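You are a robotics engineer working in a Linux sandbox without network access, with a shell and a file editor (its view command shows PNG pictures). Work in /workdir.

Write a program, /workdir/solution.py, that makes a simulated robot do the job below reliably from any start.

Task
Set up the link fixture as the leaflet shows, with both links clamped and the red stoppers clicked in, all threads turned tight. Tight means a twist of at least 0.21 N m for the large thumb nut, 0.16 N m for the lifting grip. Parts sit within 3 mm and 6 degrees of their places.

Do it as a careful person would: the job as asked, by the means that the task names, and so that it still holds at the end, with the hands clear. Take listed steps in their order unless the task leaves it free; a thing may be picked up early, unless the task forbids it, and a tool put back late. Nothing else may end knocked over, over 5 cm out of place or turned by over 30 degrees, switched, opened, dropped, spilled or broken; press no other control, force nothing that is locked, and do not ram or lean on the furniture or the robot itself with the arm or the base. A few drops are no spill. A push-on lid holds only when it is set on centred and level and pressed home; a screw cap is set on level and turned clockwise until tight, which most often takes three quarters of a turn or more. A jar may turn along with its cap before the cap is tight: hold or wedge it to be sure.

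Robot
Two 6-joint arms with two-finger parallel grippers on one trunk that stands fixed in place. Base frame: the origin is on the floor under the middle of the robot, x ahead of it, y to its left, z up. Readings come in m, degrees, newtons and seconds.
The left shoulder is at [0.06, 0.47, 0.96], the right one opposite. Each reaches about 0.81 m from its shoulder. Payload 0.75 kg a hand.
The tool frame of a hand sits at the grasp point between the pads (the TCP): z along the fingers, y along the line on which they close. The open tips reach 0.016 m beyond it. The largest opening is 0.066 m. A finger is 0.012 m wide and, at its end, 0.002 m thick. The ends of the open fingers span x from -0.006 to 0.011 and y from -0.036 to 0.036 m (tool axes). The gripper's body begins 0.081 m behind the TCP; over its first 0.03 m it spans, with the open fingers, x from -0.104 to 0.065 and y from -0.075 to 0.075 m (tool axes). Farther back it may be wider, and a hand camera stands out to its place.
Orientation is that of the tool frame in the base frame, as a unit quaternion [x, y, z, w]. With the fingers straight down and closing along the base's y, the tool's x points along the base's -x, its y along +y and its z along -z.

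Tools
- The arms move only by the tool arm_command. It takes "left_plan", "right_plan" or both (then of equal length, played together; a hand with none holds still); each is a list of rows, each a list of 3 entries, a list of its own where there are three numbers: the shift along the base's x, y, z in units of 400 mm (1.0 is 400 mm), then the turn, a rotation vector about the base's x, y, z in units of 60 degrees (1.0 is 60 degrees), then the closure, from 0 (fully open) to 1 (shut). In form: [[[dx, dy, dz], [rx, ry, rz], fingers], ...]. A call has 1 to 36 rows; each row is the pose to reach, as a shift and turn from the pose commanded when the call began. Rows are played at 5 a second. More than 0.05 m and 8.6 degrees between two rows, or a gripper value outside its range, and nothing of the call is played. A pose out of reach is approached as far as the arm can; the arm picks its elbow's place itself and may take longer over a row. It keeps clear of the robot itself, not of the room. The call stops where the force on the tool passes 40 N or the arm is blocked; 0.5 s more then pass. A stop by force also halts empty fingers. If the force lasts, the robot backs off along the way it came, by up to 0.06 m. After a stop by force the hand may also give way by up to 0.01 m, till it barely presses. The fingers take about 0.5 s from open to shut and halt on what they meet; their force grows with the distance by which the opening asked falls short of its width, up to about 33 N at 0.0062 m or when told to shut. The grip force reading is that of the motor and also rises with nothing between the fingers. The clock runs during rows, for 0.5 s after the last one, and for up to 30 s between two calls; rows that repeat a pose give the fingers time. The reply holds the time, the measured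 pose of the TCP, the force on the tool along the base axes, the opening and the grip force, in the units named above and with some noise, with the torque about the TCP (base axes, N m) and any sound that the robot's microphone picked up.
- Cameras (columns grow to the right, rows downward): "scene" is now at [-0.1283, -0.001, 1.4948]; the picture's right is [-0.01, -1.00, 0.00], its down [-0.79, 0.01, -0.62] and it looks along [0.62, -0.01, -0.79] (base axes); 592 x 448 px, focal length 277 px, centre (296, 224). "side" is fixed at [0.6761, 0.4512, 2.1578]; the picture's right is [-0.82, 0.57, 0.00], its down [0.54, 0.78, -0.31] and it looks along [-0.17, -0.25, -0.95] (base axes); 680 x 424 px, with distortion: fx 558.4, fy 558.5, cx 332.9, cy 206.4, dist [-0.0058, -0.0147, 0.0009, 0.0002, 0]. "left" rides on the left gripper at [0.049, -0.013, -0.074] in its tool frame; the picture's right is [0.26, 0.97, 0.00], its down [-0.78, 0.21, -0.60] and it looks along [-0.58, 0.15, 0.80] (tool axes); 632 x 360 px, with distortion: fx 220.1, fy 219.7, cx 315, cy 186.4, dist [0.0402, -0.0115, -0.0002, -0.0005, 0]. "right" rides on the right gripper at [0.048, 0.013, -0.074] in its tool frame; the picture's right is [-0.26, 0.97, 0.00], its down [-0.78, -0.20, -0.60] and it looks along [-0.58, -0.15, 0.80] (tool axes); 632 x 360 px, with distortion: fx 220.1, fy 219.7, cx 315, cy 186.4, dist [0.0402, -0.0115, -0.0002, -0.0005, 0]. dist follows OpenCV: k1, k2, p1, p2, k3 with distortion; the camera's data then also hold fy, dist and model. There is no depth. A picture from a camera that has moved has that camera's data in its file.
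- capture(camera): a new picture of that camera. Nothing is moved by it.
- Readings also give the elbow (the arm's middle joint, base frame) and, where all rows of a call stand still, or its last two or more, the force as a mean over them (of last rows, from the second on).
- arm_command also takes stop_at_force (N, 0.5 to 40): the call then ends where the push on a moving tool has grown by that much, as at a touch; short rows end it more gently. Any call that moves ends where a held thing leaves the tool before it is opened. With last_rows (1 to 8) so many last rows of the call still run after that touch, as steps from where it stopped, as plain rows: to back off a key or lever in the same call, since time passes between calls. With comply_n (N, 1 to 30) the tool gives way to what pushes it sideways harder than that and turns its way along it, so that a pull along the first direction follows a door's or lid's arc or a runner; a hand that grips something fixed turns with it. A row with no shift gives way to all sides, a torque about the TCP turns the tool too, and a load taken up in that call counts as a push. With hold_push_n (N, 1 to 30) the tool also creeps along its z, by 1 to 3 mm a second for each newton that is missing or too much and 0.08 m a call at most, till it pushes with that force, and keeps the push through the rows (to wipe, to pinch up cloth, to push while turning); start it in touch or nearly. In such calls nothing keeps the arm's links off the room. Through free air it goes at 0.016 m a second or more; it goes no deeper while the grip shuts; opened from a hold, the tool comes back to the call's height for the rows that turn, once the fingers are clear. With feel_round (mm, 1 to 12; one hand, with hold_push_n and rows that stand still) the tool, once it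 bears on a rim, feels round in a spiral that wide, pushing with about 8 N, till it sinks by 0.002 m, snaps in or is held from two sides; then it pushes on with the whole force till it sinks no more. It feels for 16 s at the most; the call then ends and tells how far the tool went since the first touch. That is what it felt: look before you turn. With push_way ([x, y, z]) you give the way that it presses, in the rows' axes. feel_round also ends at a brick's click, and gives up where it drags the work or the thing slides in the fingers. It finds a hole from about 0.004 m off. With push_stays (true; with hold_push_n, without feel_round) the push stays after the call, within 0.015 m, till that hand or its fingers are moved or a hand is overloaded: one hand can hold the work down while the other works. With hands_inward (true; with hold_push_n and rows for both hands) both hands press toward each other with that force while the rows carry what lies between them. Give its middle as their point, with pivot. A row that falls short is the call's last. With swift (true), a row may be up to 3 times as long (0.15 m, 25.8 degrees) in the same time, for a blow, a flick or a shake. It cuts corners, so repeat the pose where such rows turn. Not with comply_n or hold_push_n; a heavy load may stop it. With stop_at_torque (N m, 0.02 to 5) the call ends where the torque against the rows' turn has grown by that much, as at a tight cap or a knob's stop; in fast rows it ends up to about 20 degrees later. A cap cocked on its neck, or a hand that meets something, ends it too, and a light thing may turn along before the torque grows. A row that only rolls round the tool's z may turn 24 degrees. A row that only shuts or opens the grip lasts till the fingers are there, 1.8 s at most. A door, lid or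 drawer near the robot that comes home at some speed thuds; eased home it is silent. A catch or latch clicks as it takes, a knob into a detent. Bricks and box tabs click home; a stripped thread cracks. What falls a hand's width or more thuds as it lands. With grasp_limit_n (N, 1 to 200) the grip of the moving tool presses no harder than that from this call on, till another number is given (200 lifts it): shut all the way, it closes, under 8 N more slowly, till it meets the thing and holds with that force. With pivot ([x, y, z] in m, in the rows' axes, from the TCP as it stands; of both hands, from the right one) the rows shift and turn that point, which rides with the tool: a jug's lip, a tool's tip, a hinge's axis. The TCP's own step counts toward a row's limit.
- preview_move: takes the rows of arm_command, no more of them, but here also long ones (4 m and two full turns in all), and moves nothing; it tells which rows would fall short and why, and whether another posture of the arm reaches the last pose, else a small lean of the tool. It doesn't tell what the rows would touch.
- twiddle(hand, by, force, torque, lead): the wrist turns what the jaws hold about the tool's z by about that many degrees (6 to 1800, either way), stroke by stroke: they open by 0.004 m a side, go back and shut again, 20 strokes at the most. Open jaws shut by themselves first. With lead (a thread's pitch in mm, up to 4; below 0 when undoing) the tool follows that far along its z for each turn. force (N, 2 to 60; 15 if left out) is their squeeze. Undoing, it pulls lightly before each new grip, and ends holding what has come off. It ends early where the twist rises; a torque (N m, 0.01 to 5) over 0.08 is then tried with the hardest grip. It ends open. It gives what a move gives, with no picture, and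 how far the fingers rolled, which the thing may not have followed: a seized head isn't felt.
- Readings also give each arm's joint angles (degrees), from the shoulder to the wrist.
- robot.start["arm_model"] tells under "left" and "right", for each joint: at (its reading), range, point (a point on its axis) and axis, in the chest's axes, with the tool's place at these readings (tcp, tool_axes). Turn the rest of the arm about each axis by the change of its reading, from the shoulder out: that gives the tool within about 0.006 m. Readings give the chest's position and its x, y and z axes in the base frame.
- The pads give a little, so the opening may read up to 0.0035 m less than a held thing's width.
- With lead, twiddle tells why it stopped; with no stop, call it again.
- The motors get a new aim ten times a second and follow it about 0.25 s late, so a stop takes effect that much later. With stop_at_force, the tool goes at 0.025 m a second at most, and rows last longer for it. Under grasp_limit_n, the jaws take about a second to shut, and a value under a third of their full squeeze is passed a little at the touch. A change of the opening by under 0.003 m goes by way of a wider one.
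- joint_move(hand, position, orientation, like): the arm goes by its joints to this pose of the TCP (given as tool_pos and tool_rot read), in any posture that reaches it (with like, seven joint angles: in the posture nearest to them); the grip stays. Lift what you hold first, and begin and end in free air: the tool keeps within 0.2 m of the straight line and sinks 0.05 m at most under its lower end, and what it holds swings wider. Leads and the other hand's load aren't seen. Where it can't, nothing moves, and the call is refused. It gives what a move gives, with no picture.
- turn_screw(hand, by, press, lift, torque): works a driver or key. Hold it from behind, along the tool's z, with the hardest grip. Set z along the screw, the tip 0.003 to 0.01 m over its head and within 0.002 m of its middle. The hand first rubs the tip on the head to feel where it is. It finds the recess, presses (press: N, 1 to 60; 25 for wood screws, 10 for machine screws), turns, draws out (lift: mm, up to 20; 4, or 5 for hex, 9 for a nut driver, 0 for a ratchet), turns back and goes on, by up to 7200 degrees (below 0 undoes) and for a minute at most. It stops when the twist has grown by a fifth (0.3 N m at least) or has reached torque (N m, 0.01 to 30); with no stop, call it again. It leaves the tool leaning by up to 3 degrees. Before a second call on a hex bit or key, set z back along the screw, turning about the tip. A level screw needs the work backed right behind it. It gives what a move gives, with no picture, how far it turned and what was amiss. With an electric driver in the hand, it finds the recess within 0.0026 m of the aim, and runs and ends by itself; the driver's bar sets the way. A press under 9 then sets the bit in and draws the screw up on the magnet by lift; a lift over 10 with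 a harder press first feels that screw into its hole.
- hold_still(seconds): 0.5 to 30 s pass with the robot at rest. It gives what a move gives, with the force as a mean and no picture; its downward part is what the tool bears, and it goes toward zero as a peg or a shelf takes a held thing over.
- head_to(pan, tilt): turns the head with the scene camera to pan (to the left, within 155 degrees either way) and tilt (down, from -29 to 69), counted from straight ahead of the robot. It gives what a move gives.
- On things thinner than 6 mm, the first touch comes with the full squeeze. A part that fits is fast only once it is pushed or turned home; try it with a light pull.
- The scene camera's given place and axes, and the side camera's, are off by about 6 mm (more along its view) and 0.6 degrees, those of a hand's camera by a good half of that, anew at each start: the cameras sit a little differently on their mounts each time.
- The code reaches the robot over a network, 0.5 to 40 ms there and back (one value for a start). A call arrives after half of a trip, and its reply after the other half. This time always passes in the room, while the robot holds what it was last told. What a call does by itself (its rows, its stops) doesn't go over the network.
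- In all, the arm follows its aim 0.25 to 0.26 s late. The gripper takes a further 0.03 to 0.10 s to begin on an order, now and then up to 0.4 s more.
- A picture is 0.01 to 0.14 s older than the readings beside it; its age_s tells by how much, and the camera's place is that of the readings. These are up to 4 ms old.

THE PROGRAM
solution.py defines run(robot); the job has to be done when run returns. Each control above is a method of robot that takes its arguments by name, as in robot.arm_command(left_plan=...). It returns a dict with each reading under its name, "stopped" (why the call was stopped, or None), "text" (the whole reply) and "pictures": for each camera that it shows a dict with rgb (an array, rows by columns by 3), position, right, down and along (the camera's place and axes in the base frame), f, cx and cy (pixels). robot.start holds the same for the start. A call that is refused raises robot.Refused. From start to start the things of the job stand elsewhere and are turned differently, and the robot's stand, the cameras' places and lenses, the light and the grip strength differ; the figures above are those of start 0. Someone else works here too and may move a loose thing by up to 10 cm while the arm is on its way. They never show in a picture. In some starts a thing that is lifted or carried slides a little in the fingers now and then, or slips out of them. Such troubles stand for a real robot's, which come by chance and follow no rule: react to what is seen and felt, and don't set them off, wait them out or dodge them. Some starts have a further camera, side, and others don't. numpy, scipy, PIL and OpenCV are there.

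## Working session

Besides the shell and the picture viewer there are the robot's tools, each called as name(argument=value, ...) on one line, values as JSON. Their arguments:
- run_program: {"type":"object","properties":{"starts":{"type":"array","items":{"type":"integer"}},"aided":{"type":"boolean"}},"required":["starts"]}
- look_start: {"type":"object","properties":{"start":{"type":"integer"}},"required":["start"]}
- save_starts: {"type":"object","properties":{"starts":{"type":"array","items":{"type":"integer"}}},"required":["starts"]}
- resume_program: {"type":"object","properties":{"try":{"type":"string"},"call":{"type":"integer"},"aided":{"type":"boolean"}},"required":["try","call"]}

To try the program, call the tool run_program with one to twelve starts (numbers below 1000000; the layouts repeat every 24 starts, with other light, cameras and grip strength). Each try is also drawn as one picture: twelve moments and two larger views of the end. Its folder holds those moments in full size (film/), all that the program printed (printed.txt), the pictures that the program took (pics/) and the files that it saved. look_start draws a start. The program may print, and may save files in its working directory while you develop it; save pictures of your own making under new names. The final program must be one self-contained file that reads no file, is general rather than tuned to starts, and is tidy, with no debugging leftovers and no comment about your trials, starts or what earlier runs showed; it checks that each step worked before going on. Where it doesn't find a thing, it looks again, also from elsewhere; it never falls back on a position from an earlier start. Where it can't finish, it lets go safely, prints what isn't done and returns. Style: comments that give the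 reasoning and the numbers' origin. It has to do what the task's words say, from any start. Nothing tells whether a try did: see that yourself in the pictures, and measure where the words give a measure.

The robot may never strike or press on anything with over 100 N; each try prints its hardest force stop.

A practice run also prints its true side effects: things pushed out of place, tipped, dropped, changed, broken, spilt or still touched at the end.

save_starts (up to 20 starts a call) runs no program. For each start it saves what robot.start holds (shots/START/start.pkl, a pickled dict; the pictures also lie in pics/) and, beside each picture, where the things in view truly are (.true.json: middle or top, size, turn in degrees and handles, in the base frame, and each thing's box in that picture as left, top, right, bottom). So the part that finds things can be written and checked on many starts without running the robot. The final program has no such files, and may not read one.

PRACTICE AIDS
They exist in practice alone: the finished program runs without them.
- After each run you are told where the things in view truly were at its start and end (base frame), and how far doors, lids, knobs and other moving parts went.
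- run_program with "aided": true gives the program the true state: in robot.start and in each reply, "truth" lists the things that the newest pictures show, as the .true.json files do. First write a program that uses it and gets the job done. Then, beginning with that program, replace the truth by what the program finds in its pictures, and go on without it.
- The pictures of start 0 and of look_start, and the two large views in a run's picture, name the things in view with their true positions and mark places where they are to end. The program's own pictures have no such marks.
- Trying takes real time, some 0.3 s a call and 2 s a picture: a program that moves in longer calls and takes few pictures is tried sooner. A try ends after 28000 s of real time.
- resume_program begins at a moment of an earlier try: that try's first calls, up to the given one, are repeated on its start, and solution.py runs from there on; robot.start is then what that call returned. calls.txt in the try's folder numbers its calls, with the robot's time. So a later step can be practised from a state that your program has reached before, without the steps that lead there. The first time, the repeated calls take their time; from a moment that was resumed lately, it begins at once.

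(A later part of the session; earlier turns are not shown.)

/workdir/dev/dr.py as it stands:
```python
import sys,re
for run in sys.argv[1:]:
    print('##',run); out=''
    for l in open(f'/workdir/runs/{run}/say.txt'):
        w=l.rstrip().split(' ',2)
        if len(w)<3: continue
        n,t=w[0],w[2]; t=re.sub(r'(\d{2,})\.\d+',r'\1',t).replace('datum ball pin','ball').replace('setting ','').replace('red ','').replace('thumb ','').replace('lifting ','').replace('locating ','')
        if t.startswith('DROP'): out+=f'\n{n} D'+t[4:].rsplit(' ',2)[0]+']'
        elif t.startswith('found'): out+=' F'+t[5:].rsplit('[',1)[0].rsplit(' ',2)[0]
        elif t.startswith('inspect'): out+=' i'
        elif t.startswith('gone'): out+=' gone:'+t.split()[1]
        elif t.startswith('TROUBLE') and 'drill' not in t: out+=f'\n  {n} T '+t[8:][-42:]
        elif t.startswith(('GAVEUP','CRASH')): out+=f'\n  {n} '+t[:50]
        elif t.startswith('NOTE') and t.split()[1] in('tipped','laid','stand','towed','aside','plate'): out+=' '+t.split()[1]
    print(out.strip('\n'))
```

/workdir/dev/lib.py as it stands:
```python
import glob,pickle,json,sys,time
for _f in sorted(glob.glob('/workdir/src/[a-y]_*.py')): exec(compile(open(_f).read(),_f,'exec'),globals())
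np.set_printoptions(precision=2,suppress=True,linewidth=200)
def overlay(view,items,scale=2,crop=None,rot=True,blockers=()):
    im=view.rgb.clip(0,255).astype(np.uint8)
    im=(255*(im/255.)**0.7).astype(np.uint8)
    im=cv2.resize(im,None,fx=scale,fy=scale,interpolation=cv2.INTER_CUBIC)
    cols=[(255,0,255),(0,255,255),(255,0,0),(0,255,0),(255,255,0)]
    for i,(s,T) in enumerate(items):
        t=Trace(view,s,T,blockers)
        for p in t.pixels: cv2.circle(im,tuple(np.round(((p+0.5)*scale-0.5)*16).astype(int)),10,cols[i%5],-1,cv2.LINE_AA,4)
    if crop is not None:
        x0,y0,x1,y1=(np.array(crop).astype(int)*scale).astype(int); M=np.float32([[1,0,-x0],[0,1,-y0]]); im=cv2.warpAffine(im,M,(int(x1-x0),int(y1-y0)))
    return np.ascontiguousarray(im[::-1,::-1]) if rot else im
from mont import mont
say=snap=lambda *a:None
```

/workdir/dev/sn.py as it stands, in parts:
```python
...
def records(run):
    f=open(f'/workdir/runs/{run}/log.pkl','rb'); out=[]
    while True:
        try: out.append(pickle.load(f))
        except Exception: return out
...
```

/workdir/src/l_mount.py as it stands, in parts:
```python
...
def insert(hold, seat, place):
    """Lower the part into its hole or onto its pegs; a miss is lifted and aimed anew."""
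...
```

run_program(starts=[73,75,83,86,91,94])

```text
start 73: the program ran to its end; ended at 1294 s after 631 calls; force stops 0; side effects: fx heel0 on the floor; picture: runs/026_start73/film.png
truly, at the start (base frame, m): locating pin middle [0.382, 0.158, 0.758], turned 16.0 degrees; locating pin middle [0.692, 0.252, 0.758], turned -2.0 degrees; locating pin middle [0.602, 0.22, 0.758], turned -6.0 degrees; locating pin middle [0.774, 0.308, 0.758], turned 88.0 degrees; heel post middle [0.348, 0.227, 0.766], turned 156.0 degrees; heel post middle [0.363, 0.082, 0.766], turned 85.0 degrees; datum ball pin middle [0.677, 0.213, 0.765], turned 3.0 degrees; setting block middle [0.376, -0.192, 0.752], turned -167.0 degrees; milled link middle [0.405, -0.034, 0.748], turned -61.0 degrees; fixture strap middle [0.683, -0.218, 0.746], turned -37.0 degrees; thick washer middle [0.511, -0.221, 0.758], turned -77.0 degrees; milled link middle [0.51, 0.425, 0.748], turned 23.0 degrees; fixture strap middle [0.751, -0.399, 0.746], turned -166.0 degrees; thick washer middle [0.524, -0.275, 0.758], turned -77.0 degrees; chip stopper middle [0.647, 0.404, 0.749], turned -134.0 degrees; chip stopper middle [0.371, 0.317, 0.749], turned -178.0 degrees
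truly, at the end (base frame, m): locating pin middle [0.507, 0.045, 0.767], turned 14.0 degrees; locating pin middle [0.507, -0.005, 0.767], turned -36.0 degrees; locating pin middle [0.507, -0.059, 0.767], turned -37.0 degrees; locating pin middle [0.507, 0.099, 0.767], turned 120.0 degrees; heel post middle [0.368, 0.4, 0.01], turned 76.0 degrees; heel post middle [0.588, -0.032, 0.775], turned 42.0 degrees; datum ball pin middle [0.677, 0.213, 0.765], turned 3.0 degrees; setting block middle [0.376, -0.192, 0.752], turned -167.0 degrees; milled link middle [0.506, -0.033, 0.783], turned -90.0 degrees; fixture strap middle [0.548, -0.032, 0.797], turned -90.0 degrees; thick washer middle [0.55, -0.032, 0.806], turned -58.0 degrees; milled link middle [0.507, 0.072, 0.783], turned -90.0 degrees; fixture strap middle [0.549, 0.072, 0.793], turned -90.0 degrees; thick washer middle [0.55, 0.072, 0.801], turned -85.0 degrees; chip stopper middle [0.492, -0.107, 0.766], turned -154.0 degrees; chip stopper middle [0.492, 0.147, 0.766], turned 155.0 degrees

start 75: the program ran to its end; ended at 792 s after 401 calls; force stops 0; side effects: none; picture: runs/026_start75/film.png
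truly, at the start (base frame, m): locating pin middle [0.389, 0.199, 0.758], turned -53.0 degrees; locating pin middle [0.441, 0.29, 0.758], turned -28.0 degrees; locating pin middle [0.386, 0.1, 0.758], turned 8.0 degrees; locating pin middle [0.429, 0.216, 0.758], turned -122.0 degrees; heel post middle [0.756, 0.317, 0.766], turned 165.0 degrees; heel post middle [0.676, 0.467, 0.766], turned -102.0 degrees; datum ball pin middle [0.422, 0.144, 0.765], turned 49.0 degrees; setting block middle [0.43, -0.007, 0.752], turned 5.0 degrees; milled link middle [0.414, 0.433, 0.748], turned 129.0 degrees; fixture strap middle [0.613, -0.155, 0.746], turned 106.0 degrees; thick washer middle [0.398, -0.136, 0.758], turned -93.0 degrees; milled link middle [0.503, 0.526, 0.748], turned -157.0 degrees; fixture strap middle [0.476, -0.282, 0.746], turned -69.0 degrees; thick washer middle [0.394, -0.192, 0.758], turned -93.0 degrees; chip stopper middle [0.347, 0.268, 0.749], turned -53.0 degrees; chip stopper middle [0.405, 0.041, 0.749], turned -69.0 degrees
truly, at the end (base frame, m): locating pin middle [0.507, 0.149, 0.767], turned -51.0 degrees; locating pin middle [0.507, 0.045, 0.767], turned -66.0 degrees; locating pin middle [0.507, -0.009, 0.767], turned -17.0 degrees; locating pin middle [0.507, 0.095, 0.767], turned -152.0 degrees; heel post middle [0.588, 0.122, 0.775], turned -127.0 degrees; heel post middle [0.588, 0.018, 0.775], turned 47.0 degrees; datum ball pin middle [0.422, 0.144, 0.765], turned 49.0 degrees; setting block middle [0.43, -0.007, 0.752], turned 5.0 degrees; milled link middle [0.507, 0.018, 0.783], turned -90.0 degrees; fixture strap middle [0.527, 0.073, 0.775], turned 58.0 degrees; thick washer middle [0.398, -0.136, 0.758], turned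 -93.0 degrees; milled link middle [0.507, 0.122, 0.783], turned 91.0 degrees; fixture strap middle [0.476, -0.282, 0.746], turned -69.0 degrees; thick washer middle [0.394, -0.192, 0.758], turned -93.0 degrees; chip stopper middle [0.492, 0.197, 0.766], turned -27.0 degrees; chip stopper middle [0.492, -0.057, 0.766], turned -83.0 degrees

start 83: the program ran to its end; ended at 1134 s after 567 calls; force stops 0; side effects: none; picture: runs/026_start83/film.png
truly, at the start (base frame, m): locating pin middle [0.674, 0.208, 0.758], turned -56.0 degrees; locating pin middle [0.458, 0.558, 0.758], turned 16.0 degrees; locating pin middle [0.352, 0.302, 0.758], turned 57.0 degrees; locating pin middle [0.388, 0.464, 0.758], turned -77.0 degrees; heel post middle [0.662, 0.279, 0.766], turned 159.0 degrees; heel post middle [0.443, 0.245, 0.766], turned 111.0 degrees; datum ball pin middle [0.678, 0.404, 0.765], turned -140.0 degrees; setting block middle [0.369, -0.24, 0.752], turned -164.0 degrees; milled link middle [0.418, 0.353, 0.748], turned -66.0 degrees; fixture strap middle [0.658, -0.32, 0.746], turned 1.0 degrees; thick washer middle [0.525, -0.083, 0.758], turned -83.0 degrees; milled link middle [0.446, 0.482, 0.748], turned -71.0 degrees; fixture strap middle [0.496, -0.37, 0.746], turned 116.0 degrees; thick washer middle [0.532, -0.138, 0.758], turned -83.0 degrees; chip stopper middle [0.354, 0.196, 0.749], turned -6.0 degrees; chip stopper middle [0.574, 0.557, 0.749], turned -13.0 degrees
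truly, at the end (base frame, m): locating pin middle [0.507, 0.199, 0.767], turned -68.0 degrees; locating pin middle [0.507, 0.095, 0.767], turned -31.0 degrees; locating pin middle [0.507, 0.145, 0.767], turned 56.0 degrees; locating pin middle [0.507, 0.041, 0.767], turned -146.0 degrees; heel post middle [0.587, 0.172, 0.775], turned -79.0 degrees; heel post middle [0.588, 0.068, 0.775], turned 5.0 degrees; datum ball pin middle [0.678, 0.404, 0.765], turned -140.0 degrees; setting block middle [0.369, -0.24, 0.752], turned -164.0 degrees; milled link middle [0.507, 0.068, 0.783], turned -90.0 degrees; fixture strap middle [0.549, 0.069, 0.797], turned -90.0 degrees; thick washer middle [0.55, 0.068, 0.806], turned -54.0 degrees; milled link middle [0.507, 0.173, 0.783], turned -90.0 degrees; fixture strap middle [0.548, 0.172, 0.797], turned -90.0 degrees; thick washer middle [0.55, 0.172, 0.806], turned -27.0 degrees; chip stopper middle [0.491, 0.247, 0.766], turned 2.0 degrees; chip stopper middle [0.492, -0.007, 0.766], turned -69.0 degrees

start 86: the program ran to its end; ended at 1724 s after 778 calls; force stops 0; side effects: none; picture: runs/026_start86/film.png
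truly, at the start (base frame, m): locating pin middle [0.47, 0.432, 0.758], turned 120.0 degrees; locating pin middle [0.687, 0.113, 0.758], turned 13.0 degrees; locating pin middle [0.46, 0.299, 0.758], turned -170.0 degrees; locating pin middle [0.681, 0.071, 0.758], turned 16.0 degrees; heel post middle [0.63, 0.204, 0.766], turned 100.0 degrees; heel post middle [0.416, -0.011, 0.766], turned 51.0 degrees; datum ball pin middle [0.691, 0.197, 0.765], turned 102.0 degrees; setting block middle [0.517, -0.343, 0.752], turned 73.0 degrees; milled link middle [0.394, 0.425, 0.748], turned -152.0 degrees; fixture strap middle [0.374, 0.047, 0.746], turned 94.0 degrees; thick washer middle [0.471, -0.181, 0.758], turned -77.0 degrees; milled link middle [0.411, 0.23, 0.748], turned -48.0 degrees; fixture strap middle [0.585, -0.25, 0.746], turned 20.0 degrees; thick washer middle [0.484, -0.235, 0.758], turned -77.0 degrees; chip stopper middle [0.394, 0.35, 0.749], turned -6.0 degrees; chip stopper middle [0.589, 0.21, 0.749], turned 1.0 degrees
truly, at the end (base frame, m): locating pin middle [0.507, 0.045, 0.767], turned 80.0 degrees; locating pin middle [0.507, -0.059, 0.767], turned -7.0 degrees; locating pin middle [0.507, -0.005, 0.767], turned -148.0 degrees; locating pin middle [0.507, 0.099, 0.767], turned 108.0 degrees; heel post middle [0.588, 0.072, 0.775], turned -157.0 degrees; heel post middle [0.588, -0.032, 0.775], turned 43.0 degrees; datum ball pin middle [0.691, 0.197, 0.765], turned 102.0 degrees; setting block middle [0.517, -0.343, 0.752], turned 73.0 degrees; milled link middle [0.508, -0.032, 0.783], turned 90.0 degrees; fixture strap middle [0.55, -0.033, 0.797], turned -90.0 degrees; thick washer middle [0.55, -0.032, 0.806], turned -49.0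 degrees; milled link middle [0.507, 0.072, 0.783], turned -90.0 degrees; fixture strap middle [0.548, 0.072, 0.797], turned -90.0 degrees; thick washer middle [0.55, 0.072, 0.806], turned 2.0 degrees; chip stopper middle [0.492, -0.107, 0.766], turned -47.0 degrees; chip stopper middle [0.492, 0.147, 0.766], turned 39.0 degrees

start 91: the program ran to its end; ended at 2239 s after 1071 calls; force stops 0; side effects: none; picture: runs/026_start91/film.png
truly, at the start (base frame, m): locating pin middle [0.443, 0.422, 0.758], turned 5.0 degrees; locating pin middle [0.665, 0.186, 0.758], turned 117.0 degrees; locating pin middle [0.623, -0.074, 0.758], turned -46.0 degrees; locating pin middle [0.634, 0.136, 0.758], turned 166.0 degrees; heel post middle [0.399, 0.321, 0.766], turned 28.0 degrees; heel post middle [0.358, 0.349, 0.766], turned 81.0 degrees; datum ball pin middle [0.509, 0.462, 0.765], turned -14.0 degrees; setting block middle [0.563, -0.32, 0.752], turned -70.0 degrees; milled link middle [0.318, 0.177, 0.748], turned 147.0 degrees; fixture strap middle [0.313, -0.231, 0.746], turned -164.0 degrees; thick washer middle [0.335, -0.079, 0.758], turned -76.0 degrees; milled link middle [0.681, 0.266, 0.748], turned -106.0 degrees; fixture strap middle [0.574, -0.205, 0.746], turned 15.0 degrees; thick washer middle [0.348, -0.133, 0.758], turned -76.0 degrees; chip stopper middle [0.422, 0.214, 0.749], turned -92.0 degrees; chip stopper middle [0.345, 0.294, 0.749], turned -21.0 degrees
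truly, at the end (base frame, m): locating pin middle [0.318, -0.031, 0.749], turned 49.0 degrees; locating pin middle [0.457, 0.046, 0.768], turned 88.0 degrees; locating pin middle [0.456, -0.058, 0.767], turned -30.0 degrees; locating pin middle [0.456, -0.004, 0.767], turned 148.0 degrees; heel post middle [0.328, 0.093, 0.75], turned -84.0 degrees; heel post middle [0.391, 0.244, 0.75], turned 11.0 degrees; datum ball pin middle [0.509, 0.462, 0.765], turned -14.0 degrees; setting block middle [0.563, -0.32, 0.752], turned -70.0 degrees; milled link middle [0.456, -0.032, 0.784], turned 90.0 degrees; fixture strap middle [0.359, -0.275, 0.752], turned 85.0 degrees; thick washer middle [0.335, -0.079, 0.758], turned -76.0 degrees; milled link middle [0.456, 0.073, 0.779], turned -89.0 degrees; fixture strap middle [0.498, -0.032, 0.793], turned -89.0 degrees; thick washer middle [0.348, -0.133, 0.758], turned -76.0 degrees; chip stopper middle [0.441, -0.106, 0.766], turned -151.0 degrees; chip stopper middle [0.442, 0.147, 0.766], turned -1.0 degrees

start 94: the program ran to its end; ended at 811 s after 432 calls; force stops 0; side effects: none; picture: runs/026_start94/film.png
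truly, at the start (base frame, m): locating pin middle [0.437, 0.251, 0.758], turned -21.0 degrees; locating pin middle [0.465, 0.429, 0.758], turned 139.0 degrees; locating pin middle [0.684, 0.299, 0.758], turned -58.0 degrees; locating pin middle [0.437, 0.356, 0.758], turned 151.0 degrees; heel post middle [0.37, 0.265, 0.766], turned 66.0 degrees; heel post middle [0.369, 0.07, 0.766], turned -26.0 degrees; datum ball pin middle [0.371, 0.199, 0.765], turned -154.0 degrees; setting block middle [0.684, -0.321, 0.752], turned 99.0 degrees; milled link middle [0.642, 0.458, 0.748], turned -174.0 degrees; fixture strap middle [0.588, -0.248, 0.746], turned -86.0 degrees; thick washer middle [0.441, -0.205, 0.758], turned -97.0 degrees; milled link middle [0.387, 0.344, 0.748], turned -84.0 degrees; fixture strap middle [0.619, -0.431, 0.746], turned -106.0 degrees; thick washer middle [0.434, -0.26, 0.758], turned -97.0 degrees; chip stopper middle [0.673, 0.399, 0.749], turned 145.0 degrees; chip stopper middle [0.712, 0.222, 0.749], turned -25.0 degrees
truly, at the end (base frame, m): locating pin middle [0.507, -0.059, 0.767], turned 3.0 degrees; locating pin middle [0.507, 0.099, 0.767], turned 165.0 degrees; locating pin middle [0.507, -0.005, 0.767], turned -123.0 degrees; locating pin middle [0.507, 0.045, 0.767], turned 128.0 degrees; heel post middle [0.588, 0.072, 0.775], turned 136.0 degrees; heel post middle [0.588, -0.032, 0.775], turned -63.0 degrees; datum ball pin middle [0.371, 0.199, 0.765], turned -154.0 degrees; setting block middle [0.684, -0.321, 0.752], turned 99.0 degrees; milled link middle [0.507, -0.033, 0.783], turned 90.0 degrees; fixture strap middle [0.548, -0.032, 0.797], turned -89.0 degrees; thick washer middle [0.441, -0.205, 0.758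], turned -97.0 degrees; milled link middle [0.506, 0.072, 0.783], turned -90.0 degrees; fixture strap middle [0.391, 0.075, 0.791], turned -8.0 degrees; thick washer middle [0.434, -0.26, 0.758], turned -97.0 degrees; chip stopper middle [0.492, 0.147, 0.766], turned 136.0 degrees; chip stopper middle [0.492, -0.107, 0.766], turned -43.0 degrees
```

```bash
cd /workdir; python dev/dr.py 026_start{73,75,83,86,91,94} | sed 's/\( i\)\{4,\}/ i*/g' | cut -c1-170
```

```text
## 026_start73
169 D heel post [512 115] i*
  389 GAVEUP no heel post was found
  410 T the stopper isn't where it should be i F stopper [438 380 750] 0.06 i F stopper [437 380 750] 0.11
483 D relabel [750 -401] towed i F strap [566 -314 747] 0.48 towed i F strap [602 -404 746] 0.48
540 D strap [391 -78] i F strap [410 -72 745] 0.40 i F strap [410 -72 746] 0.83
  564 T  held thing left the tool; the commanded p i F strap [411 -69 746] 1.02
## 026_start75
99 D pin [505 103] i F pin [495 128 781] 0.36
170 D heel post [674 144] i F heel post [674 225 748] 91
188 D heel post [631 100] gone:heel i F heel post [646 277 749] 91 F heel post [700 259 748] 90 i F heel post [645 277 749] 91 i F heel post [700 258 748] 89
359 D relabel [475 -274]
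387 D strap [517 49] i F strap [526 81 774] 89 i F strap [526 80 774] 89
  401 GAVEUP no strap was within reach
## 026_start83
148 D heel post [631 167] i F heel post [631 292 750] 90
166 D heel post [582 77] i F heel post [576 147 772] 89
340 D relabel [494 -373]
  345 T the strap isn't where it should be i F strap [594 -375 747] 1.73 i F strap [594 -375 746] 0.93
387 D strap [479 4.2] i F strap [446 -22 745] 0.74
425 D strap [484 -308] i F strap [485 -371 746] 0.13
443 D strap [482 -167] i F strap [493 -288 746] 0.24
461 D strap [483 -189] i F strap [479 -289 746] 0.13
## 026_start86
133 D pin [526 95] i F pin [498 81 772] 89 i F pin [498 80 772] 90
201 D heel post [608 71] i i F heel post [608 75 773] 90 i F heel post [608 75 772] 90
  227 T the fingers didn't close on the heel post i F heel post [610 73 772] 90
390 D relabel [605 -250]
417 D strap [435 39] i F strap [414 66 745] 0.35
437 D strap [465 15] i F strap [438 42 751] 91 tipped i F strap [423 172 746] 0.77
499 D strap [550 -32] i* F strap [528 -33 807] 27
615 D strap [399 -3.1] i F strap [409 22 745] 179 i F strap [409 21 745] 179 laid i F strap [407 -81 745] 0.87 laid i F strap [407 -105 745] 179 laid i F strap [429 93 79
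## 026_start91
80 D pin [451 5.1] i F pin [475 53 781] 0.37
98 D pin [451 5.3] i F pin [439 50 771] 90
  178 T a pose was out of reach i F pin [309 -19 747] 89
  190 T a pose was out of reach i F pin [309 -19 747] 90
  202 T a pose was out of reach i F pin [309 -19 748] 89
  214 T a pose was out of reach i F pin [309 -20 747] 90
  226 T a pose was out of reach i F pin [310 -19 747] 90
  238 T a pose was out of reach i F pin [309 -19 747] 89
  250 T a pose was out of reach i F pin [309 -19 747] 89
  262 T a pose was out of reach i F pin [310 -19 747] 90
  274 T a pose was out of reach i F pin [310 -19 747] 90
  286 T a pose was out of reach i F pin [309 -19 747] 89
  298 T a pose was out of reach i F pin [310 -19 747] 90
  310 T a pose was out of reach i F pin [310 -19 747] 90
  318 GAVEUP a pose was out of reach
329 D heel post [362 7.1] i F heel post [319 102 749] 90
347 D heel post [402 208] i F heel post [381 254 749] 90
  360 T a pose was out of reach i F heel post [319 102 749] 90
  373 T a pose was out of reach i F heel post [319 102 749] 90
  386 T a pose was out of reach i F heel post [319 102 749] 90
  399 T a pose was out of reach i F heel post [319 102 749] 90
  412 T a pose was out of reach i F heel post [319 102 749] 90
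  425 T a pose was out of reach i F heel post [319 102 749] 90
  438 T a pose was out of reach i F heel post [319 102 749] 90
  451 T a pose was out of reach i F heel post [319 102 749] 90
  464 T a pose was out of reach i F heel post [319 102 749] 90
  477 T a pose was out of reach i F heel post [319 102 749] 90
  485 GAVEUP a pose was out of reach
  490 T a pose was out of reach i F heel post [319 102 749] 90
  503 T a pose was out of reach i F heel post [319 102 749] 90
  516 T a pose was out of reach i F heel post [319 102 749] 90
  529 T a pose was out of reach i F heel post [319 102 749] 90
  542 T a pose was out of reach i F heel post [319 102 749] 90
  555 T a pose was out of reach i F heel post [319 102 749] 90
  568 T a pose was out of reach i F heel post [319 102 749] 90
  581 T a pose was out of reach i F heel post [319 102 749] 90
  594 T a pose was out of reach i F heel post [319 102 749] 91
  607 T a pose was out of reach i F heel post [319 102 749] 90
  620 T a pose was out of reach i F heel post [319 102 749] 90
  633 T a pose was out of reach i F heel post [319 102 749] 90
  641 GAVEUP a pose was out of reach towed i F link [609 401 747] 0.74
745 D relabel [304 -220] laid i F strap [561 -193 745] 179 laid i F strap [524 -147 751] 87 tipped i F strap [352 -264 751] 89 tipped i F strap [350 -263 750] 89 tipped i
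  1071 GAVEUP the part didn't get there
## 026_start94
132 D pin [499 100] i F pin [578 212 748] 90 i F pin [577 212 748] 90
156 D pin [433 228] i F pin [490 211 748] 90
351 D relabel [609 -430] laid i F strap [385 -470 746] 179
  400 T he held thing left the tool; the commanded i F strap [378 -488 746] 179 laid i F strap [382 75 790] 90
  432 GAVEUP no strap was within reach
```

```bash
cd /workdir; grep TEXT runs/026_start91/say.txt | sed -n '1p;13p' | cut -c1-330; awk '$1>=175 && $1<=178' runs/026_start91/say.txt | grep -v TEXT | cut -c1-120; for r in 86 91 94; do echo "## $r"; grep -E "laid|tipped|found strap|== strap" runs/026_start$r/say.txt | awk -v r=$r '(r==86 && $1>625)||(r==91&&$1>=745&&$1<930)||(r==94)' | cut -d' ' -f1,3- | sed 's/found strap/F/; s/\[[0-9.]* [0-9.]*\]$//' | cut -c1-100; done
```

```text
346 647s TEXT None ['heard: thud']
176 308s refit 0.43 0.44 [-.51 4.0 -.54]
178 312s TROUBLE a pose was out of reach
## 86
630 F [409.1 21.9 745.7] 179.89 37.55 
630 == strap 11.52 [('right', -135.0)] [409.1 21.9 746.1]
644 NOTE laid [-2.4 -.51 -3.2] [-3.2 -4.6 3.4] 23.40
653 F [407.3 -81.3 745.6] 0.87 -59.52 
653 == strap 10.65 [('right', 42.5)] [407.3 -81.3 746.5]
671 == strap 15.20 [('right', -140.0)] [605.2 -250.2 746.5]
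686 NOTE laid [2.4 9.7 15.0] [-.50 3.2 17.0] 23.70
695 F [407.7 -105.8 745.9] 179.10 79.81 
695 == strap 10.15 [('right', 140.0)] [407.7 -105.8 746.3]
710 NOTE laid [13.2 7.5 34.0] [1.9 -1.9 20.9] 23.40
720 F [429.4 93.6 791.1] 89.82 56.31 
720 == strap 7.94 [('left', 50.0)] [429.4 93.6 791.1]
## 91
745 == strap 5.88 [('right', 30.0)] [565.7 -194.7 746.4]
763 == strap 10.31 [('right', 140.0)] [304.0 -220.6 746.1]
778 NOTE laid [-3.0 -.59 -4.7] [1.2 1.9 1.3] 23.40
787 F [561.1 -193.1 745.4] 179.61 60.97 
787 == strap 10.71 [('right', 140.0)] [561.1 -193.1 746.1]
802 NOTE laid [8.0 13.9 29.8] [-1.6 4.4 24.0] 23.50
811 F [524.1 -147.0 751.1] 87.78 -29.22 
811 == strap 4.39 [('right', 10.0)] [524.1 -147.0 752.7]
830 NOTE tipped [-2.7 -.04 -1.6]
837 F [352.6 -264.1 751.1] 89.93 40.69 
837 == strap 3.77 [('right', 10.0)] [352.6 -264.1 752.1]
856 NOTE tipped [-4.6 -.67 -2.3]
863 F [350.2 -263.9 750.9] 89.82 43.51 
863 == strap 3.79 [('right', 10.0)] [350.2 -263.9 752.1]
882 NOTE tipped [-3.8 -.25 -1.9]
889 F [351.8 -263.7 751.4] 89.90 39.85 
889 == strap 3.77 [('right', 10.0)] [351.8 -263.7 752.2]
908 NOTE tipped [-4.1 .33 -1.8]
915 F [348.6 -264.7 750.8] 89.94 39.93 
915 == strap 3.77 [('right', 10.0)] [348.6 -264.7 752.2]
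## 94
351 == strap 6.87 [('right', 42.5)] [578.3 -247.1 746.2]
369 == strap 12.03 [('right', -140.0)] [609.4 -430.2 747.0]
382 NOTE laid [-.47 -.18 -2.0] [-3.4 -.20 3.8] 23.70
391 F [385.2 -470.5 746.5] 179.69 179.85 
391 == strap 10.10 [('right', 140.0)] [385.2 -470.5 746.5]
408 F [378.3 -488.2 746.6] 179.62 162.51 
408 == strap 10.08 [('right', 140.0)] [378.3 -488.2 746.6]
422 NOTE laid [1.3 15.6 32.4] [-2.2 1.7 21.2] 23.60
432 F [382.0 75.6 790.7] 90.02 -16.35 
432 == strap inf [] [382.0 75.6 791.1]
```

```bash
cd /workdir/dev; export OMP_NUM_THREADS=1; cat > /tmp/d.py <<'E'
import sys; sys.path.insert(0,'/workdir/dev')
from sn import *
L=records('026_start91'); k=0
for l in L:
    if 'r' in l and 'out of reach' in l['r']['text']:
        k+=1
        if k in (1,2,13,14):
            r=l['r']; side='left' if 'left_plan' in l['kw'] else 'right'
            print(l['n'],side,len(l['kw'][side+'_plan']),r[side+'_tool_pos'],r[side+'_joint angles'],[t[:230] for t in r['text'].split('\n') if 'out of reach' in t])
E
python /tmp/d.py; grep " == " ../runs/026_start91/say.txt | awk '($1>170 && $1<215) || ($1>350&&$1<385)' | cut -c1-110
```

```text
177 right 14 [0.3094, -0.0103, 0.8215] [75.1, 54.4, 0.0, 57.9, -38.0, 86.3, -55.9] ["right hand out of reach, approached as far as the arm can: row 8 (row 8: the arm would meet the robot's body; short by 0.012 m and 0.0 degrees)"]
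189 right 14 [0.3091, -0.0134, 0.821] [75.0, 53.8, 0.0, 59.4, -38.0, 85.6, -55.6] ["right hand out of reach, approached as far as the arm can: row 8 (row 8: the arm would meet the robot's body; short by 0.013 m and 0.0 degrees)"]
359 left 13 [0.3155, 0.0887, 0.8263] [71.9, 29.9, 0.0, 104.6, -53.6, 50.5, -62.4] ["left hand out of reach, approached as far as the arm can: row 6 (row 6: the arm would meet the robot's body; short by 0.005 m and 0.0 degrees)"]
372 left 13 [0.3167, 0.0898, 0.8266] [71.7, 29.6, 0.0, 105.1, -54.0, 50.0, -62.5] ["left hand out of reach, approached as far as the arm can: row 6 (row 6: the arm would meet the robot's body; short by 0.005 m and 0.0 degrees)"]
174 302s == locating pin 7.74 [('right', 50.0)] [310.8 -21.1 749.0]
186 327s == locating pin 7.75 [('right', 50.0)] [309.8 -19.8 749.0]
198 351s == locating pin 7.76 [('right', 50.0)] [309.8 -19.5 749.0]
210 375s == locating pin 7.74 [('right', 50.0)] [309.7 -19.8 749.0]
355 661s == heel post 7.89 [('left', 50.0)] [319.6 102.9 750.1]
368 693s == heel post 7.88 [('left', 50.0)] [319.6 102.6 750.1]
381 726s == heel post 7.89 [('left', 50.0)] [319.5 102.7 750.1]
```

```bash
cd /workdir; ls; wc -l src/*.py; cat build.py; ls runs | tail -20
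```

```text
build.py
dev
pics
runs
shots
solution.py
src
start0
   108 src/a_math.py
    90 src/b_shape.py
    53 src/c_hand.py
   210 src/c_parts.py
   177 src/d_fit.py
    60 src/e_kin.py
   252 src/f_arm.py
    79 src/g_plate.py
   210 src/h_find.py
   193 src/i_plan.py
   344 src/j_bench.py
   202 src/k_hold.py
   206 src/l_mount.py
   102 src/m_job.py
  2286 total
import sys,glob,base64,re
src=''.join(open(f).read() for f in sorted(glob.glob('/workdir/src/[a-y]_*.py')))
if sys.argv[1]=='final':
    out=''.join(l for l in src.splitlines(True) if '#DBG' not in l).rstrip()+'\n'
else:
    res=None
    if len(sys.argv)>2: res=(int(sys.argv[3]),base64.b64encode(open(f'/workdir/runs/{sys.argv[2]}/ck_{sys.argv[3]}.pkl','rb').read()).decode())
    out=src+f'RESUME={res!r}\n'+open('/workdir/dev/harness.py').read()+open(f'/workdir/dev/{sys.argv[1]}.py').read()
compile(out,'solution.py','exec'); open('/workdir/solution.py','w').write(out); print(len(out.splitlines()),'lines')
022_start41
022_start42
022_start55
022_start61
023_start27
024_start27
025_start67
025_start69
025_start70
025_start71
025_start77
025_start78
025_start80
025_start82
026_start73
026_start75
026_start83
026_start86
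026_start91
026_start94
```

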